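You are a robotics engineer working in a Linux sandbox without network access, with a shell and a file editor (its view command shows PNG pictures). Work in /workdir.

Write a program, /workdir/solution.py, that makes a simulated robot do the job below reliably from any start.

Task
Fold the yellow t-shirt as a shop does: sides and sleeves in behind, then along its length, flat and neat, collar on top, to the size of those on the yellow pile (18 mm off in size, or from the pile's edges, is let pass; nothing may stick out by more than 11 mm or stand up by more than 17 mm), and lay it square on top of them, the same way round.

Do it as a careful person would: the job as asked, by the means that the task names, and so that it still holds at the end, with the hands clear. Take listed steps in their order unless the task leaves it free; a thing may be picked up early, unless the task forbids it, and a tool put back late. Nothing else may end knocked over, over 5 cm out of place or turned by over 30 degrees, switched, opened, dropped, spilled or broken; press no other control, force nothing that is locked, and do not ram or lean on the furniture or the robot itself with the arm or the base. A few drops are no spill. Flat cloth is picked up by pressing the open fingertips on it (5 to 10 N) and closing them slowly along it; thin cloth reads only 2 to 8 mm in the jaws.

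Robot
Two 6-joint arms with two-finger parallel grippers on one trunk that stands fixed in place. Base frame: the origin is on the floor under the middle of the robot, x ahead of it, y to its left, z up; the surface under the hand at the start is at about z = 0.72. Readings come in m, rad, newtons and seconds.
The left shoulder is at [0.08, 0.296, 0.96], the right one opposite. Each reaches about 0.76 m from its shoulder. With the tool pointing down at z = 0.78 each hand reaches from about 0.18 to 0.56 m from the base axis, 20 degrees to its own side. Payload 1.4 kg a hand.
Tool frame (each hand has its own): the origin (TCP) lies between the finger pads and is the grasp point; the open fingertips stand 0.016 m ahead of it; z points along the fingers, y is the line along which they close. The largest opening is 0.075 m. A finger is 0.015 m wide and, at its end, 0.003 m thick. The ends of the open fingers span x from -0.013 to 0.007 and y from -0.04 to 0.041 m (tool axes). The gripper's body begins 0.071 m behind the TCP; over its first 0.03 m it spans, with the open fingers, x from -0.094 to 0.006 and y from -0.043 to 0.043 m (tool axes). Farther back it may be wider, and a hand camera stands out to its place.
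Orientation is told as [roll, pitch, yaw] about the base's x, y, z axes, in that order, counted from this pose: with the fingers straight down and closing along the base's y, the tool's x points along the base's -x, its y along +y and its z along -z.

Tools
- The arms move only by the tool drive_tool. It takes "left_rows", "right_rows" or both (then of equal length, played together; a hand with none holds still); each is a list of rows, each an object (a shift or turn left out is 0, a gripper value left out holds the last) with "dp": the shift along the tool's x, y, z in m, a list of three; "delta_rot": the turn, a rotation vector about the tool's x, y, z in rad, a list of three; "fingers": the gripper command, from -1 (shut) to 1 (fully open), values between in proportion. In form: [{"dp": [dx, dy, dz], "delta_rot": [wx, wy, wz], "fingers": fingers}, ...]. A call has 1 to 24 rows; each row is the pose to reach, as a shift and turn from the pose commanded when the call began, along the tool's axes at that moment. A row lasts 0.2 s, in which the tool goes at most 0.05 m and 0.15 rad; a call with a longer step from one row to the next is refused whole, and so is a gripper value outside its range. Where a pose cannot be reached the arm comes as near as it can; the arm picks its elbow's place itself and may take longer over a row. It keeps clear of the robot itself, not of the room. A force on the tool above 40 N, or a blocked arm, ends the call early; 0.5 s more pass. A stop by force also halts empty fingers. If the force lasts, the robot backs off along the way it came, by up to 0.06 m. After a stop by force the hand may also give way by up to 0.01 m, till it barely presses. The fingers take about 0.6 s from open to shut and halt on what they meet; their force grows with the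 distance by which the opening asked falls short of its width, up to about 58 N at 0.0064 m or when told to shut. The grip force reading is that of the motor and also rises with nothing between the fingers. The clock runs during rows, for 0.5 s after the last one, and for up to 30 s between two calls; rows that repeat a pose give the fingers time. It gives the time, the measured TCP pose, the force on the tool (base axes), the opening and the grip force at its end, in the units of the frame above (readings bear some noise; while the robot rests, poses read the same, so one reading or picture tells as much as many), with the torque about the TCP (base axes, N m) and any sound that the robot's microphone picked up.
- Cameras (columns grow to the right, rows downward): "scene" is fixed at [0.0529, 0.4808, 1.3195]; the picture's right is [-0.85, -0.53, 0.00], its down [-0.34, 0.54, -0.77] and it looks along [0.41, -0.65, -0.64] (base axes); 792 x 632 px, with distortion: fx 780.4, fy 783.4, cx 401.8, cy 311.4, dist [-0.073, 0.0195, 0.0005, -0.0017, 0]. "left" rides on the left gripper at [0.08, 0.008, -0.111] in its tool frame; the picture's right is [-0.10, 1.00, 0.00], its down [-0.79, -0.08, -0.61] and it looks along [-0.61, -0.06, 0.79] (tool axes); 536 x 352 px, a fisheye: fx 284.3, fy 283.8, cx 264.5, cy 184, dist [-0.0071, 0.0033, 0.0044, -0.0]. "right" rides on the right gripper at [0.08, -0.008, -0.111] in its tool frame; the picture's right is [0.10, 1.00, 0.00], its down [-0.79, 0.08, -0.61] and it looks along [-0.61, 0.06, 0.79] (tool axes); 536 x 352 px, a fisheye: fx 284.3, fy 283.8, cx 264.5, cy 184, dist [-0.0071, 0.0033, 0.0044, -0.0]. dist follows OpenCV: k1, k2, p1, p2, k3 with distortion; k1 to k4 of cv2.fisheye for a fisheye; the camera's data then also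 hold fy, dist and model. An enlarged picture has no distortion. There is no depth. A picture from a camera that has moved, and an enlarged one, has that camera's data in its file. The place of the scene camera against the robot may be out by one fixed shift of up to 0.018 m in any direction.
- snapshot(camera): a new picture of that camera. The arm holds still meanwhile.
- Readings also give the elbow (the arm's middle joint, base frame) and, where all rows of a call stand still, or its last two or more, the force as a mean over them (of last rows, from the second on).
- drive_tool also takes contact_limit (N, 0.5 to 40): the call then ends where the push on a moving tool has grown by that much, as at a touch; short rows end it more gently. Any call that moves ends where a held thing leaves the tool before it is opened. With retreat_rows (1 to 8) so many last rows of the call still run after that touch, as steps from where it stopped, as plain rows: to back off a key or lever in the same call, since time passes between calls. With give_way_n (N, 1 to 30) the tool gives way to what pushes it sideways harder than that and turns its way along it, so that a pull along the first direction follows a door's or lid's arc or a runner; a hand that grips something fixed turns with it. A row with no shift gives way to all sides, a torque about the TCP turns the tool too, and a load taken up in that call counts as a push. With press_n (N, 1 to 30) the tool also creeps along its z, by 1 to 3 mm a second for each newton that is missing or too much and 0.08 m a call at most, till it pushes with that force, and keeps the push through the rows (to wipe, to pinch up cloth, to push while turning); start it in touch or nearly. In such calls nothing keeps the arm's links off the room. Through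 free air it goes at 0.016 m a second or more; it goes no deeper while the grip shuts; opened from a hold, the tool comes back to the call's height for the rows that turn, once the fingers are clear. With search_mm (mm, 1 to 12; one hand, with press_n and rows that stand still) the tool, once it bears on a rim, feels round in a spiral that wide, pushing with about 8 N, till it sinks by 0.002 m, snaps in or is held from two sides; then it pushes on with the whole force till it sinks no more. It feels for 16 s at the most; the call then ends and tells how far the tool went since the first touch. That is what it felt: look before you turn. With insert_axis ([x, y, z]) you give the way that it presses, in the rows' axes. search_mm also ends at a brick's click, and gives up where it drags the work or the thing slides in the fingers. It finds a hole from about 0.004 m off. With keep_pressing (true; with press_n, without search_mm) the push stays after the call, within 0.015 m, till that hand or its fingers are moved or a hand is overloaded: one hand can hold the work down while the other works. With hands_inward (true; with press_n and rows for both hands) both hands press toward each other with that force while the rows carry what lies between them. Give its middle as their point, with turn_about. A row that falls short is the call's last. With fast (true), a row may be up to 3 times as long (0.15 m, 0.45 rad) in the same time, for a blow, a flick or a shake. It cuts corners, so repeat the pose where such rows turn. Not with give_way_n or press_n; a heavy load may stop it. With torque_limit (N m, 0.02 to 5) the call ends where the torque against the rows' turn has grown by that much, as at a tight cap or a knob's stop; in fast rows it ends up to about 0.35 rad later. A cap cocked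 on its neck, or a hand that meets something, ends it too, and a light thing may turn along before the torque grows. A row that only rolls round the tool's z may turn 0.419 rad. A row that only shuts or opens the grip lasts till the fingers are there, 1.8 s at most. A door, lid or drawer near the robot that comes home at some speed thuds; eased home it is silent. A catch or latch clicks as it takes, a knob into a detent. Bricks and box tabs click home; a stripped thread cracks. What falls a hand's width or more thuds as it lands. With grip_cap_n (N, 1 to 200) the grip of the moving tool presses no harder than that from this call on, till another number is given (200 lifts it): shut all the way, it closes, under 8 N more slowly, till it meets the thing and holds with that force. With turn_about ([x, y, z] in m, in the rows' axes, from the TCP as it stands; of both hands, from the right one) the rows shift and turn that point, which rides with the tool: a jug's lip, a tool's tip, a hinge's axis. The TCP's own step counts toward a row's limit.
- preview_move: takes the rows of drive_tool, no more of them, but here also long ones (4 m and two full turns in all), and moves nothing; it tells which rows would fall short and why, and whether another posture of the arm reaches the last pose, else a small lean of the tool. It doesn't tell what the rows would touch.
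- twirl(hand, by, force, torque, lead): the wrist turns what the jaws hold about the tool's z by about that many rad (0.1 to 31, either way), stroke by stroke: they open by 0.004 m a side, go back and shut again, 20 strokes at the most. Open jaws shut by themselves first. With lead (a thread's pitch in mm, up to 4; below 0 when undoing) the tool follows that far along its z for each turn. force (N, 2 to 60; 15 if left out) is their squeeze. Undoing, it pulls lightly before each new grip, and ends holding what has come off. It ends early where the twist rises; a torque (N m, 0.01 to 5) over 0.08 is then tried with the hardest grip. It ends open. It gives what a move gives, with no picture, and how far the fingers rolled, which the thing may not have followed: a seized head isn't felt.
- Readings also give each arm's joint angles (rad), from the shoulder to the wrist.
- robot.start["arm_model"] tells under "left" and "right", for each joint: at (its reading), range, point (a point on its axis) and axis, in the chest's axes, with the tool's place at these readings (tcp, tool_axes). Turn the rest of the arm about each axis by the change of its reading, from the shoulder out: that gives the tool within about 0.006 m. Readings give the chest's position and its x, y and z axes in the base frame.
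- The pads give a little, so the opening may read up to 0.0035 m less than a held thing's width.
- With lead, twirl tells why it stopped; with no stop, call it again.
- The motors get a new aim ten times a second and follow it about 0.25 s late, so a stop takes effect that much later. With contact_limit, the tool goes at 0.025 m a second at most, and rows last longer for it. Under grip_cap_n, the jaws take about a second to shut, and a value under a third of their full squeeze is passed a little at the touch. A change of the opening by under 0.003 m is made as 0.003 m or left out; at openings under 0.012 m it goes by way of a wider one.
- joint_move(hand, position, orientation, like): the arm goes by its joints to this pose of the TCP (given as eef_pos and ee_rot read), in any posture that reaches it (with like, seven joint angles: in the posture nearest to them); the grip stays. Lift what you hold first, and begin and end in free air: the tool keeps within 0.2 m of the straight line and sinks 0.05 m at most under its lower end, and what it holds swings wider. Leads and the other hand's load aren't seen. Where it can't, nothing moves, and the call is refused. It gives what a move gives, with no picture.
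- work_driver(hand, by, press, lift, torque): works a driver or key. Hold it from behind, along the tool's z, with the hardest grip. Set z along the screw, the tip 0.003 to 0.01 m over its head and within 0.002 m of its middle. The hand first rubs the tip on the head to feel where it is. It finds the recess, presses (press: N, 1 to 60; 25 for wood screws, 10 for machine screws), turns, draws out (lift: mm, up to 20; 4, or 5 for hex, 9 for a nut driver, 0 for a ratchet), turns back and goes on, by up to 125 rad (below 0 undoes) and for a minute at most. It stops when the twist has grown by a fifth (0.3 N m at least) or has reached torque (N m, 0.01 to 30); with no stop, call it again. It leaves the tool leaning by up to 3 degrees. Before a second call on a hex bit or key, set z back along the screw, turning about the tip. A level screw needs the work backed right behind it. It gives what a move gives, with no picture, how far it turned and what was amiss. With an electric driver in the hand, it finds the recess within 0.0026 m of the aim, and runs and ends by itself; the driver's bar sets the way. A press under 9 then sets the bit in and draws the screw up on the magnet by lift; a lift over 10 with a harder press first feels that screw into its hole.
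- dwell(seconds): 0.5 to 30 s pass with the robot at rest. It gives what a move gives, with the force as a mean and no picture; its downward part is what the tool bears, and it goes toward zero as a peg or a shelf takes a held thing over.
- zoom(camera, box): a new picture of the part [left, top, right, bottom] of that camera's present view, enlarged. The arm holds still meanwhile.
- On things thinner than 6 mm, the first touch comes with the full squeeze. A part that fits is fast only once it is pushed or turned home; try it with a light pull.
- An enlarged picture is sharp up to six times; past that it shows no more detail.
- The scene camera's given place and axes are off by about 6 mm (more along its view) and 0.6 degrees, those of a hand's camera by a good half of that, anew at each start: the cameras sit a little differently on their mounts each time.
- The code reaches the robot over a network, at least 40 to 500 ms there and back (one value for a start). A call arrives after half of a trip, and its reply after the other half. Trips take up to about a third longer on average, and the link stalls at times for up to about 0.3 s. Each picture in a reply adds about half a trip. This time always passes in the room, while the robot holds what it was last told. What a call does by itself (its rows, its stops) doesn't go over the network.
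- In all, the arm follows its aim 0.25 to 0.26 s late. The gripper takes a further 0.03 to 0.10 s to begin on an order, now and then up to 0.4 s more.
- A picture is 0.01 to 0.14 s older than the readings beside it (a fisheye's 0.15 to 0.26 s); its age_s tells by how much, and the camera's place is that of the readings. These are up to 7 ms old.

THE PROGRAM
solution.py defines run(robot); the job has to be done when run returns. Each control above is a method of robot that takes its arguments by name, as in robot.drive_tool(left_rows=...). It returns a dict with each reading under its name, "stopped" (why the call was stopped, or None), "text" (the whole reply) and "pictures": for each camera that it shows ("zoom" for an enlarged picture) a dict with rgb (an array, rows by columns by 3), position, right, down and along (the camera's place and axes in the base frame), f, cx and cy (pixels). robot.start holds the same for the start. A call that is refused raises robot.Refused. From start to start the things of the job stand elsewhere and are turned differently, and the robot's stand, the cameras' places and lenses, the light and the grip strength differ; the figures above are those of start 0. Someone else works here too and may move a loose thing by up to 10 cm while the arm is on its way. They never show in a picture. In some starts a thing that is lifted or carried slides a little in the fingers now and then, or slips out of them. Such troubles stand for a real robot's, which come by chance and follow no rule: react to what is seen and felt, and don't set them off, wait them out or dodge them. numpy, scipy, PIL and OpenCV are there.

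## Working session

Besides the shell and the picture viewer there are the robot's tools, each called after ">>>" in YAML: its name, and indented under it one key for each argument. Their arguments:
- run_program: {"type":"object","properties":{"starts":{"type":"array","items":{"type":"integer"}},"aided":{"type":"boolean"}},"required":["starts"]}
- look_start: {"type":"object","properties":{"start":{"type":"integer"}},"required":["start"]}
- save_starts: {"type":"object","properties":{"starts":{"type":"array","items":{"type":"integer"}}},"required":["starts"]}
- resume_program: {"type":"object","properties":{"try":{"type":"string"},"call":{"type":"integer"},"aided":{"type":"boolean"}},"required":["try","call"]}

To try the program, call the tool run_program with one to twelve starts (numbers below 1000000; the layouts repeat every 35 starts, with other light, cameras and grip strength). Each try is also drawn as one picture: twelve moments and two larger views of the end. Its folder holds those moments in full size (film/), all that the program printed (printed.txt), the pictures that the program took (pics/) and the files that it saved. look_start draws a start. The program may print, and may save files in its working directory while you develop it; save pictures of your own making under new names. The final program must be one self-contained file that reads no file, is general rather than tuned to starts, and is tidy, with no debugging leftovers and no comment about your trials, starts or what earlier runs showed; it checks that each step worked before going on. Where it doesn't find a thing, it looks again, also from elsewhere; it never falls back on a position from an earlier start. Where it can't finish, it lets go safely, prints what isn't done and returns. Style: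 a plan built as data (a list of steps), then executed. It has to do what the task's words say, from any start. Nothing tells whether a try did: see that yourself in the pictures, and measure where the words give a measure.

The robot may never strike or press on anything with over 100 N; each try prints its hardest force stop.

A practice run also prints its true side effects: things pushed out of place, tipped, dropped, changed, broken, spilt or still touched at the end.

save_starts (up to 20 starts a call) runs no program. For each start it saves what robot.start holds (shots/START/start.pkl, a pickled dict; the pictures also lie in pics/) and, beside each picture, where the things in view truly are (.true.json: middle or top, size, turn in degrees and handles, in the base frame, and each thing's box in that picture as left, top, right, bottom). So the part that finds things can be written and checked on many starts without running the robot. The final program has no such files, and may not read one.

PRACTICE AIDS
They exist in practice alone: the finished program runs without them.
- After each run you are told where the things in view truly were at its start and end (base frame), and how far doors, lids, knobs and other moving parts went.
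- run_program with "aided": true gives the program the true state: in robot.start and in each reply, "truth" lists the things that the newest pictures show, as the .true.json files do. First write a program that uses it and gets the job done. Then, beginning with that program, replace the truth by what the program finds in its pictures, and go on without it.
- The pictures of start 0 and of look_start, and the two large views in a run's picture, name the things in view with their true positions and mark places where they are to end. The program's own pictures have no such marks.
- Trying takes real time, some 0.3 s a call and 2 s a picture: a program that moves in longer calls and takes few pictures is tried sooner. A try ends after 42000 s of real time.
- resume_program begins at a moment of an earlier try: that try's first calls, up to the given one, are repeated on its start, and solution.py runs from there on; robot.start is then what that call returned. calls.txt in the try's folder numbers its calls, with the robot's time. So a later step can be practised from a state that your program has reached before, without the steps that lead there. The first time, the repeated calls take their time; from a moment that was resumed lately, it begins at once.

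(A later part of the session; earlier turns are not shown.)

```bash
cd /workdir; cat src/a_geom.py src/b_vision.py
```

```text
"""Fold the yellow t-shirt as a shop does and lay it on the yellow pile.

The shirt is turned on the table till both hands reach its left side, pinched there, lifted and laid
down in a zigzag, which folds both sides in behind. The strip is turned back, pinched across its
middle and laid on the pile, which is drawn within reach for that and pushed back afterwards.
"""
from collections import namedtuple
from contextlib import suppress

import cv2
import numpy as np
from scipy.interpolate import PchipInterpolator, RBFInterpolator
from scipy.spatial.transform import Rotation

HANDS = ("left", "right")
TABLE = 0.72                          # height of the table top
TOOL_DOWN = np.diag([-1.0, 1.0, -1.0])
FINGERTIP = 0.016                     # how far the fingertips stand ahead of the TCP
WIDE = 0.075                          # the largest opening


class Trouble(Exception):
    """A step did not work."""


# ---------------------------------------------------------------- geometry
# A pose is (x, y, z, yaw, tilt, lean) of the fingertips, in m and degrees. The fingers close across
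# the yaw; tilt swings them forward along it, lean to its right. The camera rides behind them.

def unit(degrees):
    return np.array([np.cos(np.radians(degrees)), np.sin(np.radians(degrees))])


def bearing(vector):
    return np.degrees(np.arctan2(vector[1], vector[0]))


def skew(v):
    return np.array([[0, -v[2], v[1]], [v[2], 0, -v[0]], [-v[1], v[0], 0]])


def turned(rotvec):
    return cv2.Rodrigues(np.asarray(rotvec, float))[0]


def rotvec(matrix):
    return cv2.Rodrigues(matrix)[0].ravel()


def squared_up(axes):
    u, _, vt = np.linalg.svd(np.array(axes, float).T)
    return u @ vt


def tool_axes(yaw, tilt, lean):
    yaw, tilt, lean = np.radians([yaw, tilt, lean])
    return turned([0, 0, yaw]) @ turned([-lean, 0, 0]) @ turned([0, -tilt, 0]) @ TOOL_DOWN


def eased(count):
    """Fractions of a way, one for each row, slow at both ends."""
    t = np.arange(1, count + 1) / count
    return t - 0.8 * np.sin(2 * np.pi * t) / (2 * np.pi)


def curve(waypoints, count):
    """Rows along a smooth curve through waypoints that begin with x, y, z."""
    waypoints = np.array(waypoints, float)
    way = np.r_[0, np.cumsum(np.linalg.norm(np.diff(waypoints[:, :3], axis=0), axis=1) + 1e-4)]
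    return PchipInterpolator(way / way[-1], waypoints)(eased(count))


# ---------------------------------------------------------------- arms
# An arm's error is what its readings leave out: six joint offsets (rad) and a shift (m).

ERROR_SPREAD = np.r_[np.radians([0.8, 0.5, 0.6, 2.0, 1.8, 2.2]), 0.003, 0.003, 0.005]
PLAY = np.r_[np.radians([0.1, 0.1, 0.15, 0.7, 0.5, 0.4]), 0.0015, 0.0015, 0.002]
SEEN_TOO_HIGH = 0.004                 # how much higher a hand seems in its own pictures than it is
JOINTS = [0, 1, 3, 4, 5, 6]           # the seventh listed joint is fixed


class Arm:
    """One arm's kinematics, its latest readings and its estimated error."""

    def __init__(self, hand, start):
        model, chest = start["arm_model"][hand], np.array(start["chest position"])
        axes = np.array(model["axis"])[JOINTS]
        self.hand = hand
        self.zero = np.array(model["at"])[JOINTS]
        self.points = np.array(model["point"])[JOINTS] + chest
        self.axes = axes / np.linalg.norm(axes, axis=1, keepdims=True)
        self.zero_axes = squared_up(model["tool_axes"])
        self.zero_tip = np.array(model["tcp"]) + chest + self.zero_axes[:, 2] * FINGERTIP
        self.limits = np.array(model["range"])[JOINTS] + np.outer([0.07, 0.07, 0.07, 0.07, 0.07, 0.03], [1, -1])
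        self.limits[2, 0] = 0.72      # a nearly straight elbow misreads forces
        self.usual_error = np.zeros(9)
        self.error = np.zeros(9)
        self.read(start)
        self.pose = np.r_[self.tip(), np.degrees(start[hand + "_ee_rot"][2]), 0, 0]

    def read(self, reply):
        self.tcp = np.array(reply[self.hand + "_eef_pos"])
        self.rotation = Rotation.from_euler("xyz", reply[self.hand + "_ee_rot"]).as_matrix() @ TOOL_DOWN
        self.joints = np.array(reply[self.hand + "_joint angles"])[JOINTS]
        self.opening, self.force = reply[self.hand + "_opening"], np.linalg.norm(reply[self.hand + "_force"])

    def forward(self, joints):
        """Fingertip, tool axes, and how a turn of each joint shifts and turns the fingertip."""
        rotation, shift, points, axes = np.eye(3), np.zeros(3), np.zeros((6, 3)), np.zeros((6, 3))
        for i in range(6):
            points[i], axes[i] = rotation @ self.points[i] + shift, rotation @ self.axes[i]
            rotation = rotation @ turned(self.axes[i] * (joints[i] - self.zero[i]))
            shift = points[i] - rotation @ self.points[i]
        tip = rotation @ self.zero_tip + shift
        return tip, rotation @ self.zero_axes, np.vstack([np.cross(axes, tip - points).T, axes.T])

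    def error_effect(self, joints, point=None):
        """The matrix that takes an error to the shift and turn of the fingertip, or of a point on the hand."""
        tip, _, effect = self.forward(joints)
        if point is not None:
            effect[:3] -= skew(point - tip) @ effect[3:]
        return np.hstack([effect, np.eye(6, 3)])

    def slip(self, joints):
        """The shift and turn from the fingertips as read to the true ones. An upright hand's height is as read."""
        slip, slant = self.error_effect(joints) @ self.error, 1 + self.forward(joints)[1][2, 2]
        slip[2] = (slip[2] - SEEN_TOO_HIGH) * min(slant / 0.1, 1)
        return slip

    def tip(self):
        return self.tcp + self.rotation[:, 2] * FINGERTIP + self.slip(self.joints)[:3]

    def inverse(self, tip, rotation, joints):
        """Joints that put the fingertips there, with the nearest orientation that the arm can take."""
        weight = np.r_[1, 1, 1, 0.02, 0.02, 0.02]
        low, high = self.limits.T - [np.minimum(self.usual_error[:6], 0), np.maximum(self.usual_error[:6], 0)]
        for _ in range(30):
            now, axes, effect = self.forward(joints)
            miss, effect, free = weight * np.r_[tip - now, rotvec(rotation @ axes.T)], weight[:, None] * effect, np.ones(6, bool)
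            for _ in range(6):
                step = np.linalg.solve((effect * free).T @ (effect * free) + 2e-5 * np.eye(6), (effect * free).T @ miss)
                stuck = free & np.where(step < 0, joints <= low, joints >= high)
                if not stuck.any():
                    break
                free[stuck.argmax()] = False
            size = np.abs(step).max()
            joints = np.clip(joints + step * min(1, 0.3 / max(size, 1e-9)), low, high)
            if size < 2e-3:
                break
        return joints

    def tilt_needed(self, place, yaw):
        """The least tilt with which the fingertips reach a place on the table, both at one height."""
        for tilt in range(0, 42, 3):
            axes = tool_axes(yaw, tilt, 0)
            reached = self.forward(self.inverse(np.r_[place, TABLE + 0.04], axes, self.zero))[1]
            if np.linalg.norm(rotvec(axes @ reached.T)) < 0.015:
                break
        return tilt

    def aims(self, poses):
        """The TCP places and tool axes to command so that the fingertips truly take these poses."""
        aims, joints = [], self.joints
        for pose in poses:
            slip = self.slip(joints)
            tip = pose[:3] - slip[:3]
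            joints = self.inverse(tip, turned(-slip[3:]) @ tool_axes(*pose[3:]), joints)
            axes = self.forward(joints)[1]
            aims.append((tip - axes[:, 2] * FINGERTIP, axes))
        return aims


# ---------------------------------------------------------------- seeing

BADGE_RADIUS = 0.030
SLACK = 0.007                         # how far cloth usually lies from its ideal outline


class Picture:
    """A hand camera's picture with the table's colour as white, and the arm's posture at the time."""

    def __init__(self, data, arm):
        image = cv2.GaussianBlur(data["rgb"].astype(np.float32), (0, 0), 0.8) + 3
        few = image[::4, ::4].reshape(-1, 3)
        palest = few.min(1)
        self.image = image / np.median(few[palest >= np.percentile(palest, 90)], 0)
        self.focal, self.middle = np.array([data["f"], data["fy"]]), np.array([data["cx"], data["cy"]])
        self.lens = np.r_[np.array(data["dist"])[3::-1], 1]
        self.axes, self.place = squared_up([data["right"], data["down"], data["along"]]), np.array(data["position"])
        self.arm, self.effect = arm, arm.error_effect(arm.joints, self.place)
        self.error = arm.usual_error

    def camera(self):
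        slip = self.effect @ self.error
        return self.place + slip[:3], turned(slip[3:]) @ self.axes

    def pixels(self, points):
        place, axes = self.camera()
        seen = (points - place) @ axes
        aside = np.hypot(seen[..., 0], seen[..., 1]) + 1e-9
        angle = np.arctan2(aside, seen[..., 2])
        return self.middle + self.focal * seen[..., :2] * (angle * np.polyval(self.lens, angle ** 2) / aside)[..., None]

    def rays(self, pixels):
        """Directions in the camera's axes."""
        flat = (pixels - self.middle) / self.focal
        angle = radius = np.linalg.norm(flat, axis=1) + 1e-9
        for _ in range(3):
            angle = radius / np.polyval(self.lens, angle ** 2)
        return np.c_[flat * (np.sin(angle) / radius)[:, None], np.cos(angle)]

    def colours(self, pixels):
        """At a grid of pixels: yellowness, whether it is yellow cloth, whether it is white."""
        colour = cv2.remap(self.image, pixels.astype(np.float32), None, cv2.INTER_LINEAR)
        red, green, blue = np.moveaxis(colour, -1, 0)
        tint = green - blue
        cloth = (tint > 0.42 * green) & (green > 0.2) & (red < 1.45 * green)
        return tint, cloth, (np.abs(tint) < 0.22 * green) & (green > 0.36)

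    def edges(self, points, normals, reach):
        """Where cloth gives way to white along each normal: found or not, the pixel, and metres per pixel."""
        count, steps = 41, np.linspace(-reach, reach, 41)
        pixels = self.pixels(points[:, None] + normals[:, None] * steps[:, None])
        tint, cloth, white = self.colours(pixels)
        pitch = np.linalg.norm(pixels[:, -1] - pixels[:, 0], axis=1) / (count - 1) + 1e-3
        wide = np.clip(np.round(3 / pitch), 1, 9).astype(int)
        narrow, line = np.maximum(wide // 3, 1), np.arange(len(points))

        def at(values, offset):
            return values[line[:, None], np.clip(np.arange(count) + offset[:, None], 0, count - 1)]

        fall = (at(tint, -narrow) - at(tint, narrow)) * (1 - 0.3 * np.abs(steps) / reach)
        fall *= at(cloth, -wide) & (at(tint, wide) < 0.3 * at(tint, -wide)) & at(white, 2 * wide)
        best = fall.argmax(1)
        found = (fall[line, best] > 0.02) & (best > 0) & (best < count - 1)
        return found, pixels[line, best], (steps[1] - steps[0]) / pitch


class Shape:
    """A thing's outline and its white badge, as edge points in its own axes.

    u runs toward the collar and v to the left of that. corners: rows of u, v, z, clockwise. top: the height
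    of the upper face. rough: how far the edges' height may be out. Cloth warps as its anchors shift.
    """

    def __init__(self, name, corners, top, rough, badge, anchors=(), tall=False):
        self.name, self.top, self.rough, self.badge, self.tall = name, top, rough, badge, tall
        self.corners = np.array(corners, float)
        self.anchors = np.array(anchors, float).reshape(-1, 2)
        self.blend = RBFInterpolator(self.anchors, np.eye(len(anchors))) if anchors else lambda points: np.zeros((len(points), 0))
        edge = []
        for a, b in zip(self.corners, np.roll(self.corners, -1, 0)):
            length = np.linalg.norm(b[:2] - a[:2])
            if length > 0.015:
                normal = np.array([a[1] - b[1], b[0] - a[0], 0]) / length
                edge += [(a + (b - a) * k / length, normal, False) for k in np.linspace(0.006, length - 0.006, int(length / 0.012))]
        edge += [(np.r_[badge + BADGE_RADIUS * unit(angle), top], np.r_[-unit(angle), 0], True) for angle in range(0, 360, 18)]
        self.points, self.normals, self.on_badge = (np.array(column) for column in zip(*edge))
        self.shares = self.blend(self.points[:, :2])
        self.give = (self.shares[:, :, None] * self.normals[:, None, :2]).reshape(len(edge), self.anchors.size)

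    def stencil(self, heading, cell):
        """A top view for matching: positive on cloth, negative on the badge and just outside."""
        half = int((np.linalg.norm(self.corners[:, :2], axis=1).max() + 0.03) / cell)
        axes = np.array([unit(heading), unit(heading + 90)]) / cell
        inside = np.zeros((2 * half + 1, 2 * half + 1), np.float32)
        cv2.fillPoly(inside, [np.int32(np.round(self.corners[:, :2] @ axes + half))], 1)
        stencil = 2 * inside - cv2.dilate(inside, np.ones((9, 9)))
        cv2.circle(stencil, tuple(int(k) for k in np.round(self.badge @ axes + half)), int(BADGE_RADIUS / cell), -2, -1)
        return stencil


class Thing:
    """Where a shape lies: its origin, its heading in degrees, and the shifts of its anchors."""

    def __init__(self, shape, place, heading, warp=None):
        self.shape, self.place, self.heading = shape, np.array(place, float), float(heading)
        self.warp = 0 * shape.anchors if warp is None else warp
        self.edge_count, self.agreement = 0, 0.0

    def at(self, u, v):
        u, v = (u, v) + self.shape.blend([[u, v]])[0] @ self.warp
        return self.place + u * unit(self.heading) + v * unit(self.heading + 90)

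    def riding_on(self, base):
        """The thing beneath this one, to be known from now on by this one's outline."""
        shape, axes = self.shape, np.array([unit(base.heading), unit(base.heading + 90)])
        corners = [(*axes @ (self.at(u, v) - base.place), z) for u, v, z in shape.corners]
        badge = axes @ (self.at(*shape.badge) - base.place)
        return Thing(Shape(shape.name, corners, shape.top, shape.rough, badge, tall=True), base.place, base.heading)

    def outline(self):
        axes = turned([0, 0, np.radians(self.heading)]).T
        points = self.shape.points + self.shape.shares @ self.warp @ np.eye(2, 3)
        return points @ axes + np.r_[self.place, 0], self.shape.normals @ axes


def search(pictures, shape, area, headings):
    """The best match of a shape, its origin within an area (x from, x to, y from, y to), in a top view."""
    cell = 0.006
    stencils = [shape.stencil(heading, cell) for heading in headings]
    margin = len(stencils[0]) // 2 * cell
    x, y = np.meshgrid(np.arange(area[0] - margin, area[1] + margin + cell, cell), np.arange(area[2] - margin, area[3] + margin + cell, cell))
    votes = np.zeros(x.shape, np.float32)
    for picture in pictures:
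        _, cloth, white = picture.colours(picture.pixels(np.dstack([x, y, np.full(x.shape, shape.top)])))
        votes += cloth.astype(np.float32) - white
    matches = [cv2.minMaxLoc(cv2.matchTemplate(np.clip(votes, -1, 1), stencil, cv2.TM_CCORR)) for stencil in stencils]
    best = int(np.argmax([match[1] for match in matches]))
    return Thing(shape, np.array([area[0], area[2]]) + cell * np.array(matches[best][3]), headings[best])


def fit(pictures, guess, doubt=0.05, arm_doubt=PLAY, reaches=(0.045, 0.03, 0.018, 0.01, 0.008)):
    """Move a thing's outline onto the edges in the pictures, and refine the arms' errors with it.

    The unknowns are the thing's place, heading and warp, an error for each arm and some play for each picture.
    """
    shape, size = guess.shape, 3 + guess.warp.size
    spread = np.r_[doubt, doubt, doubt * 4, np.full(guess.warp.size, SLACK), np.tile(arm_doubt, 2), np.tile(PLAY, len(pictures))]
    slots = [(size + 9 * HANDS.index(p.arm.hand) + np.arange(9), size + 18 + 9 * i + np.arange(9)) for i, p in enumerate(pictures)]
    unknown = np.zeros(len(spread))

    def apply():
        for picture, (shared, own) in zip(pictures, slots):
            picture.error = picture.arm.usual_error + unknown[shared] + unknown[own]
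        return Thing(shape, guess.place + unknown[:2], guess.heading + np.degrees(unknown[2]), guess.warp + unknown[3:size].reshape(-1, 2))

    def slant(picture, points, normals):
        """How far each edge seems to move inward when it rises by one unit."""
        back = picture.camera()[0] - points
        return (back * normals).sum(1) / back[:, 2]

    def in_sight(picture, points, normals):
        """Grazing views tell nothing, and a tall thing's near sides show its lower layers, not its outline."""
        slants = slant(picture, points, normals)
        steep = np.linalg.norm(picture.camera()[0] - points, axis=1) < 3 * (picture.camera()[0][2] - points[:, 2])
        return steep & (np.abs(slants) * shape.rough < 0.006) & (shape.on_badge | ~((slants > 0.02) & shape.tall))

    thing = apply()
    for reach in reaches:
        points, normals = thing.outline()
        marks = []
        for picture in pictures:
            found, pixels, grain = picture.edges(points, normals, reach)
            found &= in_sight(picture, points, normals)
            noise = np.sqrt(grain ** 2 + (shape.rough * slant(picture, points, normals)) ** 2 + 0.002 ** 2)
            marks.append((found, picture.rays(pixels[found]), noise[found]))
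        for _ in range(2):
            normal_matrix, pull, thing_count = np.diag(spread ** -2.0), unknown * spread ** -2.0, 0
            for picture, (shared, own), (found, rays, noise) in zip(pictures, slots, marks):
                place, axes = picture.camera()
                point, normal, way = points[found], normals[found], rays @ axes.T
                way *= ((point[:, 2] - place[2]) / way[:, 2])[:, None]
                miss = ((place + way - point) * normal).sum(1)
                slide = np.c_[normal[:, :2], -(normal * way).sum(1) / way[:, 2]]
                slope = np.zeros((len(miss), len(unknown)))
                slope[:, :2], slope[:, 3:size] = -normal[:, :2], -shape.give[found]
                slope[:, 2] = -np.cross(place + way - np.r_[thing.place, 0], normal)[:, 2]
                slope[:, shared] = slope[:, own] = np.c_[slide, np.cross(way, slide)] @ picture.effect
                weight = 1 / noise ** 2 / (1 + (miss / np.maximum(1.5 * noise, reach / 4)) ** 2)
                normal_matrix += (slope.T * weight) @ slope
                pull += (slope.T * weight) @ miss
                thing_count += int((np.abs(miss) < 2 * noise).sum())
            unknown -= np.linalg.solve(normal_matrix, pull)
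            thing = apply()
            points, normals = thing.outline()
    wrong = 0
    for picture in pictures:
        _, cloth, white = picture.colours(picture.pixels(points[:, None] + normals[:, None] * np.array([[-0.012], [0.012]])))
        wrong += int(((white[:, 0] | cloth[:, 1]) & in_sight(picture, points, normals) & ~shape.on_badge).sum())
    thing.edge_count, thing.agreement = thing_count, thing_count / max(thing_count + wrong, 1)
    return thing
```

```bash
cd /workdir; cat src/c_shapes.py src/d_move.py
```

```text
# ---------------------------------------------------------------- the shirts

HEM, SHOULDER, NECK, BADGE = -0.2435, 0.231, 0.2435, 0.1165     # places along the flat shirt, from its middle
WIDTH, LENGTH, PILE_TOP = 0.215, 0.244, TABLE + 0.058            # of the folded shirts on the pile
PILE_MIDDLE = (0.005, -0.005)                                    # where the top shirt lies in the pile's outline
COLLAR = [(NECK, 0.071), (0.257, 0.059), (0.2465, 0.038), (0.242, 0.015)]
OPEN_SIDE = [(HEM, 0.184), (0.0515, 0.185), (0.0385, 0.222), (0.1395, 0.286), (0.2155, 0.150)]
STRIP_SIDE = [(HEM, 0.096), (0, 0.101), (SHOULDER, 0.106)]       # the strip is the shirt with its sides folded in
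PACKET_SIDE = [(-0.122, 0.098), (0.105, 0.11)]                   # the packet is the strip folded along its length
PILE_OUTLINE = [(-0.106, 0.090), (-0.052, 0.098), (0.024, 0.103), (0.090, 0.103), (0.123, 0.072), (0.120, -0.050), (0.113, -0.090),
                (0.090, -0.112), (0.0, -0.112), (-0.050, -0.108), (-0.110, -0.099), (-0.114, -0.040), (-0.110, 0.045)]


def both_sides(left, *height):
    return [(u, v, *height) for u, v in left] + [(u, -v, *height) for u, v in reversed(left)]


FLAT = Shape("flat shirt", both_sides(OPEN_SIDE + COLLAR, TABLE + 0.0035), TABLE + 0.006, 0.002, (BADGE, 0))
SHIRT = Shape("open shirt", FLAT.corners, FLAT.top, 0.002, FLAT.badge,
              both_sides([(HEM, 0.184), (0.05, 0.185), (0.14, 0.286)]) + [(NECK, 0)])
STRIP = Shape("shirt with its sides in", both_sides(STRIP_SIDE + COLLAR, TABLE + 0.010), TABLE + 0.013, 0.004, FLAT.badge,
              both_sides(STRIP_SIDE) + [FLAT.badge])
PILE = Shape("pile", [(u, v, TABLE + 0.048) for u, v in PILE_OUTLINE], TABLE + 0.053, 0.003, (-0.014, 0.003), tall=True)
ON_PILE = Shape("folded shirt on the pile", both_sides(PACKET_SIDE + [(0.122, 0.075)], PILE_TOP + 0.012), PILE_TOP + 0.025, 0.004, (-0.01, 0),
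                both_sides(PACKET_SIDE) + [(-0.01, 0)], tall=True)


# ---------------------------------------------------------------- moving

ROW_SHIFT, ROW_TURN, CALL_ROWS = 0.048, 0.145, 24
BLOCKED = 15                          # a hand that lags under more force than this has met something, and backs off
HOLDING = 0.0012                      # shut jaws that read wider than this have cloth between them
TWO_PLIES = 0.0022                    # and wider than this, a pinch of both the front and the back


def finger_command(opening):
    return float(np.clip(2 * opening / WIDE - 1, -1, 1))


def abreast(rows, facing):
    """Both hands' poses from rows of x, y, z, heading, span, swing, left tilt, right tilt.

    The hands stand side by side across the heading and close along it; swing brings the fingers of both
    forward. The right hand is turned to the left, and the left one either faces it or is turned alike.
    """
    x, y, z, heading, span, swing, *tilts = np.atleast_2d(rows).T
    paths = {}
    for hand, side, tilt in zip(HANDS, (1, -1), tilts):
        out, turn = side * span / 2 * unit(heading + 90), -side if facing else 1
        paths[hand] = np.column_stack([x + out[0], y + out[1], z, heading + 90 * turn, tilt, swing * turn])
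    return paths


def between(left, right, z):
    """The x, y, z, heading and span with which the hands stand at two places."""
    return [*(left + right) / 2, z, (bearing(left - right) + 90) % 360 - 180, np.linalg.norm(left - right)]


class Hands:
    """Both arms, with their grips and cameras."""

    def __init__(self, robot):
        self.robot = robot
        self.arms = {hand: Arm(hand, robot.start) for hand in HANDS}

    def drive(self, rows, **options):
        try:
            reply = self.robot.drive_tool(**{hand + "_rows": rows[hand] for hand in rows}, **options)
        except self.robot.Refused as refusal:
            raise Trouble(f"a move was refused: {refusal}") from refusal
        for arm in self.arms.values():
            arm.read(reply)
        if reply["stopped"]:
            raise Trouble(f"a move was stopped: {reply['stopped']}")

    def follow(self, paths, opening=None, **options):
        """Take the fingertips through poses, a row for each, with more rows where a step is too long."""
        arms = [self.arms[hand] for hand in paths]
        aims = list(zip(*(arm.aims(np.atleast_2d(paths[arm.hand])) for arm in arms)))
        stages, grips = [[(arm.tcp, arm.rotation) for arm in arms]], []
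        for stage, width in zip(aims, np.broadcast_to(opening, len(aims))):
            steps = [(p0, r0, p1 - p0, rotvec(r0.T @ r1)) for (p0, r0), (p1, r1) in zip(stages[-1], stage)]
            count = 1 + int(max(max(np.linalg.norm(shift) / ROW_SHIFT, np.linalg.norm(turn) / ROW_TURN) for *_, shift, turn in steps))
            stages += [[(p0 + shift * k, r0 @ turned(turn * k)) for p0, r0, shift, turn in steps] for k in np.arange(1, count + 1) / count]
            grips += [{} if width is None else {"fingers": finger_command(width)}] * count
        for arm in arms:
            arm.pose = np.atleast_2d(paths[arm.hand])[-1]
        for first in range(0, len(grips), CALL_ROWS):
            begin, *chunk = stages[first:first + CALL_ROWS + 1]
            self.drive({arm.hand: [{"dp": (r0.T @ (stage[i][0] - p0)).tolist(), "delta_rot": rotvec(r0.T @ stage[i][1]).tolist(), **grip}
                                   for stage, grip in zip(chunk, grips[first:])] for i, (arm, (p0, r0)) in enumerate(zip(arms, begin))}, **options)
        for arm in arms:
            lag = arm.rotation.T @ (arm.tip() - arm.pose[:3])
            if np.linalg.norm(lag) > 0.03:
                if arm.force > BLOCKED:
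                    self.drive({arm.hand: [{"dp": (lag * k).tolist()} for k in eased(int(np.linalg.norm(lag) / 0.025) + 1)]})
                raise Trouble(f"the {arm.hand} hand does not get where it should")

    def move(self, goals, opening=None):
        """Go straight to a pose for each hand, and come to rest gently."""
        begins = {hand: self.now(hand) for hand in goals}
        ways = {hand: np.ravel(goals[hand]) - begins[hand] for hand in goals}
        count = 3 + int(max(max(np.linalg.norm(way[:3]) / 0.028, np.linalg.norm(way[3:]) / 5) for way in ways.values()))
        self.follow({hand: begins[hand] + eased(count)[:, None] * ways[hand] for hand in goals}, opening)

    def now(self, hand):
        return np.r_[self.arms[hand].tip(), self.arms[hand].pose[3:]]

    def shifted(self, hands, shift):
        return {hand: self.now(hand) + np.r_[shift, 0, 0, 0] for hand in hands}

    def press(self, poses, force, opening, plumb=False):
        """Set the open fingertips down at these poses and press straight down. Gives the options that go on pressing."""
        self.move(poses, opening)
        down = np.mean([self.arms[hand].rotation.T @ [0, 0, -1] for hand in poses], 0)
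        pressing = {"press_n": force, "insert_axis": (down / np.linalg.norm(down)).tolist()} if plumb else {"press_n": force}
        self.drive({hand: [{"dp": [0, 0, 0]}] * 4 for hand in poses}, **pressing)
        return pressing

    def slide(self, paths, force, opening):
        """Come down at the start of each path, press, take what lies there along the paths, and rise."""
        self.move({hand: path[0] + [0, 0, 0.07, 0, 0, 0] for hand, path in paths.items()}, opening)
        self.press({hand: path[0] for hand, path in paths.items()}, force, opening)
        self.follow({hand: path[1:] - path[0] + self.now(hand) for hand, path in paths.items()}, press_n=force)
        self.move(self.shifted(paths, [0, 0, 0.07]))

    def pinch(self, poses, opening, force, stages, plumb):
        """Pick up flat cloth: press the open fingertips on it and close them slowly, in so many stages."""
        pressing = self.press(poses, force, opening, plumb)
        rows = [{"fingers": finger_command(width)} for width in np.linspace(opening, 0, stages + 1)[1:]]
        self.drive({hand: rows for hand in poses}, **pressing)
        self.check_hold(TWO_PLIES)

    def check_hold(self, least=HOLDING):
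        for hand, arm in self.arms.items():
            if arm.opening < least:
                raise Trouble(f"the {hand} hand does not hold the cloth")

    def carry(self, paths):
        self.follow(paths)
        self.check_hold()

    def release(self, away, opening=0.03):
        """Open a little, then leave upward and to the side."""
        leave = np.outer([0, 0.02, 0.04, 0.4, 1], np.r_[away, 0.065, 0, 0, 0])
        self.follow({hand: self.now(hand) + leave for hand in HANDS}, opening)

    def look(self, hands=HANDS):
        return [Picture(self.robot.snapshot(camera=hand)["pictures"][hand], self.arms[hand]) for hand in hands]
```

```bash
cd /workdir; cat src/e_job.py
```

```text
# ---------------------------------------------------------------- the job

TRIES = 3
TOLERANCE = 0.018                     # how far the folded shirt's edges may lie from the pile's
AGREEMENT = 0.6                       # the share of an outline that has to match the pictures
SURVEY = [{"left": [0.28, 0.20, 0.975, -10, 0, 0], "right": [0.28, -0.30, 0.975, -10, 0, 0]},
          {"left": [0.28, 0.20, 0.975, -35, 0, 0], "right": [0.28, -0.15, 0.975, 25, 0, 0]}]
ELSEWHERE = np.array([[0, 0, 0, 0, 0, 0], [0.03, 0.04, 0.05, 15, 0, 0], [-0.02, -0.04, 0.07, -15, -8, 0]])
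PARKED = [0.32, 0.30, 0.96, -20, 0, 0]

SLANT = 53                            # the heading at which both hands reach the shirt's left side
SIDE_PINCHES = [(0.208, 0.100), (HEM + 0.025, 0.109)]     # on the left fold, at the shoulder and at the hem
SIDE_SPAN = 0.428
SIDE_FOLD_X, SIDE_END = 0.405, -0.018  # where the shirt is hung up, and how far beyond that the hands let go
STRIP_PLACE = np.array([0.44, 0.125])
STRIP_TOUCHES = [(0.115, 0.06, -45, 10), (-0.12, -0.02, -42, -18)]     # the tilts keep the arms apart
TAUT = 0.015                          # how much the hands draw apart while they slide the shirt

NEAR_PILE_Y = -0.21
RIGHT_SHOULDER = np.array([0.08, -0.296])
FOLD_AT = -0.01                       # where the strip is pinched, along its length
FOLD_SPAN, FOLD_OPENING = 0.135, 0.06
FOLD_TILT, HANG_TILT = 24, 24         # the hands tilt further while the strip hangs, which keeps its sides shut
FOLD_VIEW = dict(height=0.13, span=0.17, tilt=22)
LAY = [(0.128, 0.285, 45), (0.123, 0.23, 42), (-0.003, 0.123, 33),     # along the pile, height above it, swing
       (-0.071, 0.055, 26), (-0.099, 0.024, 24), (-0.111, 0.016, 24)]

Side = namedtuple("Side", "angle depth height tilt")     # of a push square on the pile, from its heading and its middle
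LEFT_SIDE, FAR_END = Side(-85.5, WIDTH / 2, 0.013, -15), Side(-180, LENGTH / 2 + 0.005, 0.026, -8)
FRICTION_RADIUS = 0.094               # how far from its middle the pile's weight bears, on average
PUSHES = np.array([(length, length * rate) for length in np.r_[0, np.arange(0.03, 0.19, 0.015)] for rate in range(-450, 451, 50)])


class Job:
    """The hands, and the shirt and the pile as last seen."""

    def __init__(self, robot):
        self.hands = Hands(robot)
        self.shirt = self.pile = None
        self.home = None              # the pile where it stood before it was touched
        self.bare_pile = None         # the pile where it stood to take the shirt
        self.attempt = 0

    def sight(self, pictures, guess, doubt, least_edges):
        """The thing as the pictures show it, or None. The hands are then steered by what they saw."""
        thing = fit(pictures, guess, doubt, 2.5 * PLAY)
        if thing.edge_count < least_edges or thing.agreement < AGREEMENT:
            return None
        for picture in pictures:
            picture.arm.error = picture.error
        return thing

    def find(self, expected, view):
        """Look for a thing round the place where it is expected, from elsewhere if need be."""
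        x, y = expected.place
        for shift in ELSEWHERE:
            for hand in view:
                self.hands.arms[hand].error = self.hands.arms[hand].usual_error
            self.hands.move({hand: view[hand] + shift for hand in view}, WIDE)
            pictures = self.hands.look(view)
            guess = search(pictures, expected.shape, (x - 0.13, x + 0.13, y - 0.13, y + 0.13), expected.heading + np.arange(-42, 43, 6))
            thing = self.sight(pictures, guess, 0.05, 35)
            if thing:
                return thing
        raise Trouble(f"the {expected.shape.name} is not to be seen")

    def find_shirt(self):
        y = self.shirt.place[1]
        self.shirt = self.find(self.shirt, {"left": [0.30, y + 0.17, 0.965, -15, 0, 0], "right": [0.28, min(y - 0.17, -0.1), 0.965, 22, 0, 0]})

    def find_pile(self):
        self.pile = self.find(self.pile, {"right": [*self.pile.at(-0.05, 0), self.pile.shape.top + 0.19, self.pile.heading, 0, 0]})

    def look_again(self, thing, hands=HANDS):
        """A thing as the hands see it from where they are, just before they touch it."""
        seen = self.sight(self.hands.look(hands), thing, 0.03, 20)
        if not seen:
            raise Trouble(f"the {thing.shape.name} no longer lies where it was seen")
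        return seen

    def pinch(self, poses, opening, force, plumb=False):
        """Pinch the shirt; wider and more slowly if that has failed before."""
        self.hands.pinch(poses, opening + 0.007 * self.attempt, force, 2 + self.attempt, plumb)

    def turn(self, place, heading, touches, opening, delay):
        """Slide the shirt to a new place and heading; a delay over 1 holds the shift back.

        Each hand has a touch: its u, v and yaw on the shirt, and the tilt that it takes on the way."""
        shirt, count = self.shirt, int(np.clip(abs(heading - self.shirt.heading) / 4.4, 10, 22))
        paths = {hand: [] for hand in HANDS}
        for k in np.r_[0, eased(count)]:
            stage = Thing(shirt.shape, shirt.place + (place - shirt.place) * k ** delay, shirt.heading + (heading - shirt.heading) * k, shirt.warp)
            for hand, (u, v, yaw, tilt) in zip(HANDS, touches):
                point = stage.at(u * (1 + TAUT * k), v * (1 + TAUT * k))
                needed = self.hands.arms[hand].tilt_needed(point, stage.heading + yaw) if shirt.shape is STRIP else 0
                paths[hand].append([*point, shirt.shape.top, stage.heading + yaw, needed + tilt * k, 0])
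        self.hands.slide({hand: np.array(path) for hand, path in paths.items()}, 5, opening)
        self.shirt = Thing(shirt.shape, place, heading)

    def strip_axis(self):
        """A point on the middle line of the strip, abreast of the badge, and that line's heading."""
        shirt = self.shirt
        near, far = ((shirt.at(u, v) + shirt.at(u, -v)) / 2 for u, v in (STRIP_SIDE[0], STRIP_SIDE[-1]))
        heading = bearing(far - near)
        return near + unit(heading) * ((shirt.at(*STRIP.badge) - near) @ unit(heading)), heading

    def pile_left(self):
        return max(self.pile.at(u, WIDTH / 2 + 0.008)[1] for u in (-LENGTH / 2, LENGTH / 2))

    def let_go(self):
        """Lay down what the hands hold, open them and raise them."""
        hands = self.hands
        if any(HOLDING < arm.opening < 0.022 for arm in hands.arms.values()):
            tips = [arm.tip() for arm in hands.arms.values()]
            floor = PILE_TOP if any(np.linalg.norm(tip[:2] - self.pile.place) < 0.16 for tip in tips) else TABLE
            goals = hands.shifted(HANDS, [0, 0, min(floor + 0.03 - min(tip[2] for tip in tips), 0)])
            with suppress(Trouble):
                hands.move({hand: goal * [1, 1, 1, 1, 0.6, 0.4] for hand, goal in goals.items()})
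        with suppress(Trouble):
            hands.release([0, 0], 0.04)
        with suppress(Trouble):
            hands.move({hand: goal * [1, 1, 1, 1, 1, 0] for hand, goal in hands.shifted(HANDS, [0, 0, 0.02]).items()})


# ---------------------------------------------------------------- the steps

def survey(job):
    """Find the shirt and the pile, and learn the arms' errors from the shirt's known outline."""
    pictures = []
    for view in SURVEY:
        job.hands.move({hand: view[hand] + ELSEWHERE[job.attempt] for hand in HANDS}, WIDE)
        pictures += job.hands.look()
    guess = search(pictures, FLAT, (0.28, 0.64, -0.2, 0.28), np.arange(-40, 41, 5))
    shirt = fit(pictures, guess, 0.05, ERROR_SPREAD, (0.06, 0.045, 0.03, 0.018, 0.01, 0.008))
    if shirt.edge_count < 120 or shirt.agreement < 0.85:
        raise Trouble("no yellow t-shirt is seen lying flat")
    for arm in job.hands.arms.values():
        arm.usual_error = arm.error = np.mean([picture.error for picture in pictures if picture.arm is arm], 0)
    job.shirt = Thing(SHIRT, shirt.place, shirt.heading)
    area = (0.22, 0.58, -0.64, min(shirt.place[1] - 0.27, -0.18))
    job.pile = search([picture for picture in pictures if picture.arm.hand == "right"], PILE, area, np.arange(-40, 41, 5))


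def pile_is_seen(job):
    job.find_pile()


def turn_shirt(job):
    job.find_shirt()
    shirt = job.shirt
    room = 0 if job.attempt else np.clip(job.pile_left() + 0.315 - shirt.place[1], 0, 0.03)
    sleeve = np.clip(0.61 - shirt.at(0, 0.17)[0], 0.07, 0.1)
    job.turn(np.array([0.495, shirt.place[1] + room]), SLANT, [(sleeve, 0.17, -40, 0), (-0.14, -0.115, -40, 0)], 0.05, 0.8)


def side_is_in_reach(job):
    job.find_shirt()
    far, near = (job.shirt.at(*pinch)[0] for pinch in SIDE_PINCHES)
    if abs(job.shirt.heading - SLANT) > 12 or near < 0.245 or far > 0.58:
        raise Trouble("the shirt's left side is out of reach")


def fold_sides(job):
    """Hang the shirt from its left fold, lay its right side down, and lay the body back over it."""
    if job.attempt:
        job.find_shirt()
    hands = job.hands
    tilt = hands.arms["left"].tilt_needed(job.shirt.at(*SIDE_PINCHES[0]), job.shirt.heading)

    def over(height):
        return np.r_[between(*(job.shirt.at(*pinch) for pinch in SIDE_PINCHES), SHIRT.top + height), 0, tilt, 0]

    def at(out, height, swing, rise):
        """A row for abreast, and the direction in which a hand gives out more cloth there."""
        return [*(origin + out * unit(-3)), TABLE + height, -3, SIDE_SPAN, swing, 8, 0, *unit(180 - rise)]

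    for height in 0.08, 0.03:
        hands.move(abreast(over(height), facing=False))
        job.shirt = job.look_again(job.shirt)
    job.pinch(abreast(over(0), facing=False), 0.035, 7)
    begin = np.r_[over(0), 0, 0]
    origin = np.array([SIDE_FOLD_X, max(job.pile_left() + 0.275, min(0.03, job.shirt.place[1] + 0.04))])
    lifted = [*(begin[:2] + [0.012, -0.008]), TABLE + 0.08, begin[3] + 2, SIDE_SPAN, 7, tilt, 0, 0, 0]
    swung = [*((begin[:2] + origin) / 2 + [0.02, 0]), TABLE + 0.27, (begin[3] - 3) / 2, SIDE_SPAN, 26, tilt / 2 + 8, 4, 0, 0]
    hanging, spread = at(0, 0.41, 46, 90), at(0.19, 0.2, 36, 90)
    for waypoints, count in [
            ([begin, lifted], 4),
            ([lifted, swung, hanging], 13),
            ([hanging, at(0.02, 0.37, 44, 90), spread], 10),
            ([spread, at(SIDE_END + 0.118, 0.118, 27, 45), at(SIDE_END + 0.022, 0.035, 25, 10), at(SIDE_END, 0.014, 25, 0)], 12)]:
        rows = curve(waypoints, count)
        paths = abreast(rows[:, :8], facing=False)
        for hand, (_, v) in zip(HANDS, SIDE_PINCHES):
            paths[hand][:, [0, 2]] += 2 * (v - 0.095) * rows[:, 8:]
        hands.carry(paths)
    hands.release([-0.02, 0])
    job.shirt = Thing(STRIP, origin + (SIDE_END + 0.093) * unit(-3), 88)


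def sides_are_in(job):
    job.find_shirt()


def turn_strip(job):
    if job.attempt:
        job.find_shirt()
    job.turn(STRIP_PLACE, -3, STRIP_TOUCHES, WIDE, 2)


def strip_is_ahead(job):
    job.find_shirt()
    if abs(job.shirt.heading) > 16 or np.linalg.norm(job.shirt.place - STRIP_PLACE) > 0.04:
        raise Trouble("the strip does not lie straight ahead")


def near_pile(home):
    """The pile where both hands reach it clear of the robot's body, turned toward its way home."""
    x = np.clip(home.place[0], 0.392, 0.425)
    return Thing(PILE, [x, NEAR_PILE_Y], np.clip(home.heading / 3 + 200 * max(home.place[0] - x, 0) - 1, -4, 6))


def fetch_pile(job):
    """Press on the middle of the pile and draw it."""
    job.find_pile()
    pile = job.pile
    job.hands.move({"right": [*pile.at(-0.02, 0), PILE_TOP + 0.09, pile.heading, 0, 0]})
    if np.linalg.norm(job.look_again(pile, ["right"]).place - pile.place) > 0.025:
        raise Trouble("the pile has been moved")
    job.home = job.home or pile
    goal = near_pile(job.home)
    begin, way = np.r_[pile.place, PILE_TOP, pile.heading, 0, 0], np.r_[goal.place - pile.place, 0, goal.heading - pile.heading, 0, 0]
    way[:2] += 0.01 * unit(bearing(way))
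    steps = np.r_[0, eased(int(np.clip(np.linalg.norm(way[:2]) / 0.015, 8, 24)))]
    job.hands.slide({"right": begin + steps[:, None] * way}, 10, WIDE)
    job.pile = goal


def pile_is_near(job):
    job.find_pile()
    job.bare_pile, goal = job.pile, near_pile(job.home)
    if np.linalg.norm(job.pile.place - goal.place) > 0.02 or abs(job.pile.heading - goal.heading) > 7:
        raise Trouble("the pile is not within reach of both hands")


def fold_onto_pile(job):
    """Hang the strip from its middle, and lay both halves on the pile, the hem's half below.

    Both are looked at from the same pose of the hands, so that the cameras' errors cancel."""
    if job.attempt:
        job.find_shirt()
        pile_is_near(job)
    hands = job.hands

    def on_strip(height, swing=0, span=FOLD_SPAN, tilt=FOLD_TILT):
        point, heading = job.strip_axis()
        return [*(point + (FOLD_AT - BADGE) * unit(heading)), STRIP.top + height, heading, span, swing, tilt, tilt]

    def on_pile(along, height, swing=0, span=FOLD_SPAN, tilt=FOLD_TILT):
        return [*job.pile.at(along + PILE_MIDDLE[0], PILE_MIDDLE[1]), PILE_TOP + height, job.pile.heading, span, swing, tilt, tilt]

    def carry(waypoints, count):
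        hands.carry(abreast(curve(waypoints, count), facing=True))

    hands.move(abreast(on_pile(-0.03, **FOLD_VIEW), facing=True), FOLD_OPENING)
    job.pile = job.look_again(job.pile)
    errors_at_pile = [arm.error for arm in hands.arms.values()]
    hands.move(abreast(on_strip(**FOLD_VIEW), facing=True))
    job.shirt = job.look_again(job.shirt)
    hands.move(abreast(on_strip(0.04), facing=True))
    job.pinch(abreast(on_strip(0), facing=True), FOLD_OPENING, 12, plumb=True)
    tilt = FOLD_TILT + HANG_TILT
    lifted = on_strip(0.07, 4, tilt=FOLD_TILT + HANG_TILT / 4)
    hanging = np.add(on_strip(0.32, 32, tilt=tilt), [0.03, -0.06, 0, (job.pile.heading - job.shirt.heading) / 2, 0, 0, 0, 0])
    lay = [on_pile(along, height, swing, tilt=FOLD_TILT + HANG_TILT * min(height / 0.125, 1)) for along, height, swing in LAY]
    carry([on_strip(0), lifted], 4)
    for arm, error in zip(hands.arms.values(), errors_at_pile):
        arm.error = error
    carry([lifted, on_strip(0.16, 12, tilt=tilt), hanging, lay[0]], 17)
    carry(lay[:3], 10)
    hands.follow(abreast(curve(lay[2:], 10), facing=True))
    job.pile = Thing(ON_PILE, job.bare_pile.at(*PILE_MIDDLE), job.bare_pile.heading)


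def hands_are_down(job):
    if any(arm.tip()[2] > PILE_TOP + 0.04 for arm in job.hands.arms.values()):
        raise Trouble("the hands have not come down on the pile")


def leave_shirt(job):
    if not job.attempt:
        job.hands.release(-0.012 * unit(job.pile.heading), 0.04)
    job.hands.move({"left": PARKED, "right": [*job.pile.at(-0.05, -0.06), 0.98, job.pile.heading + 20, 0, 0]}, WIDE)


def shirt_is_on_pile(job):
    """Each edge of the folded shirt lies on the pile's, as far as the camera can tell."""
    aim = job.pile
    job.find_pile()
    shifts = np.array([job.pile.at(*corner) - aim.at(*corner) for corner in both_sides(PACKET_SIDE)])
    job.pile = job.pile.riding_on(job.bare_pile)
    off = max(abs((shifts[i] + shifts[i - 1]) @ unit(aim.heading + 90 * i)) / 2 for i in range(4))
    if off > TOLERANCE + SLACK:
        raise Trouble(f"an edge of the folded shirt lies {off * 1000:.0f} mm from the pile's")


def next_push(pile, home):
    """The side, length and turn of the next push on the pile's way home; the length is 0 when it is there.

    A pile that stands too far out is drawn in by its far end. Else the best pair of side pushes is sought."""
    away = pile.place - home.place
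    if away[0] > 0.025 and np.linalg.norm(pile.place - RIGHT_SHOULDER) < 0.335:
        return FAR_END, away[0], 0
    length, turn = PUSHES.T
    effort = 0.7 * (length > 0) + turn ** 2 / np.maximum(length, 0.01) / 4000
    first = length * unit(pile.heading + turn / 2 + LEFT_SIDE.angle)
    second = length * unit(pile.heading + turn[:, None] + turn / 2 + LEFT_SIDE.angle)
    miss = away[:, None, None] + first[:, :, None] + second
    askew = pile.heading - home.heading + turn[:, None] + turn
    costs = (miss ** 2).sum(0) / 0.011 ** 2 + (askew / 8) ** 2 + effort[:, None] + effort
    one, two = PUSHES[list(np.unravel_index(costs.argmin(), costs.shape))]
    return LEFT_SIDE, *(one if one[0] else two)


def push_pile(job, side, length, turn):
    """Push low on a side of the pile with both fingertips, off its middle as far as the turn needs."""
    hands, pile = job.hands, job.pile
    offset = np.clip(-np.radians(turn) / length * FRICTION_RADIUS ** 2, -0.04, 0.04)

    def pushed(k):
        return Thing(pile.shape, pile.place + k * length * unit(pile.heading + k * turn / 2 + side.angle), pile.heading + k * turn)

    def beside(stage, gap=0.0, height=side.height + 0.002 * job.attempt):
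        yaw = stage.heading + side.angle + 180
        return [*(stage.place + (side.depth + gap) * unit(yaw) + offset * unit(yaw - 90)), TABLE + height, yaw, side.tilt, 0]

    hands.move({"right": beside(pile, 0.04, 0.15)}, WIDE)
    hands.move({"right": beside(pile, 0.04)})
    job.pile = pushed(1)
    try:
        steps = eased(4 + int(max(length / 0.012, abs(turn) / 3)))
        hands.follow({"right": [beside(pile, gap) for gap in (0.034, 0.022, 0.01)] + [beside(pushed(k)) for k in steps]})
    finally:
        here = hands.now("right")
        hands.follow({"right": curve([here + np.r_[back * unit(here[3]), up, 0, 0, 0] for back, up in ((0, 0), (0.03, 0.01), (0.04, 0.14))], 7)})


def return_pile(job):
    """Push the pile home by stages, looking after each."""
    if not job.home:
        return
    job.hands.move({"left": PARKED})
    if job.attempt or job.pile.shape is PILE:
        job.find_pile()
    for _ in range(5):
        side, length, turn = next_push(job.pile, job.home)
        if not length:
            break
        push_pile(job, side, length, turn)
        job.find_pile()


def pile_is_home(job):
    if job.home and (np.linalg.norm(job.home.place - job.pile.place) > 0.04 or abs(job.home.heading - job.pile.heading) > 25):
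        raise Trouble("the pile is not back in its place")


# ---------------------------------------------------------------- the plan
# once: the step cannot be done over when its moves have run through. always: it is done even after a failure.

Step = namedtuple("Step", "name action check once always", defaults=(False, False))

PLAN = [
    Step("find the shirt and the pile", survey, pile_is_seen),
    Step("turn the shirt within reach of both hands", turn_shirt, side_is_in_reach),
    Step("fold the sides and sleeves in behind", fold_sides, sides_are_in, once=True),
    Step("turn the shirt back", turn_strip, strip_is_ahead),
    Step("draw the pile within reach", fetch_pile, pile_is_near),
    Step("fold the shirt along its length, square on the pile", fold_onto_pile, hands_are_down, once=True),
    Step("leave it lying square on the pile, the hands clear", leave_shirt, shirt_is_on_pile, once=True),
    Step("push the pile back to its place", return_pile, pile_is_home, always=True),
]


def carry_out(job, step):
    """Do a step till its check passes. Gives what is wrong in the end, or None."""
    for job.attempt in range(TRIES):
        ran_through = False
        try:
            step.action(job)
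            ran_through = True
            step.check(job)
            return None
        except Trouble as trouble:
            wrong = trouble
        if not ran_through:
            job.let_go()
        elif step.once:
            break
    return wrong


def run(robot):
    job, failed = Job(robot), False
    for step in PLAN:
        if failed and not step.always:
            print(f"Not done: {step.name}.")
        elif wrong := carry_out(job, step):
            print(f"Not done: {step.name} ({wrong}).")
            failed = True
```

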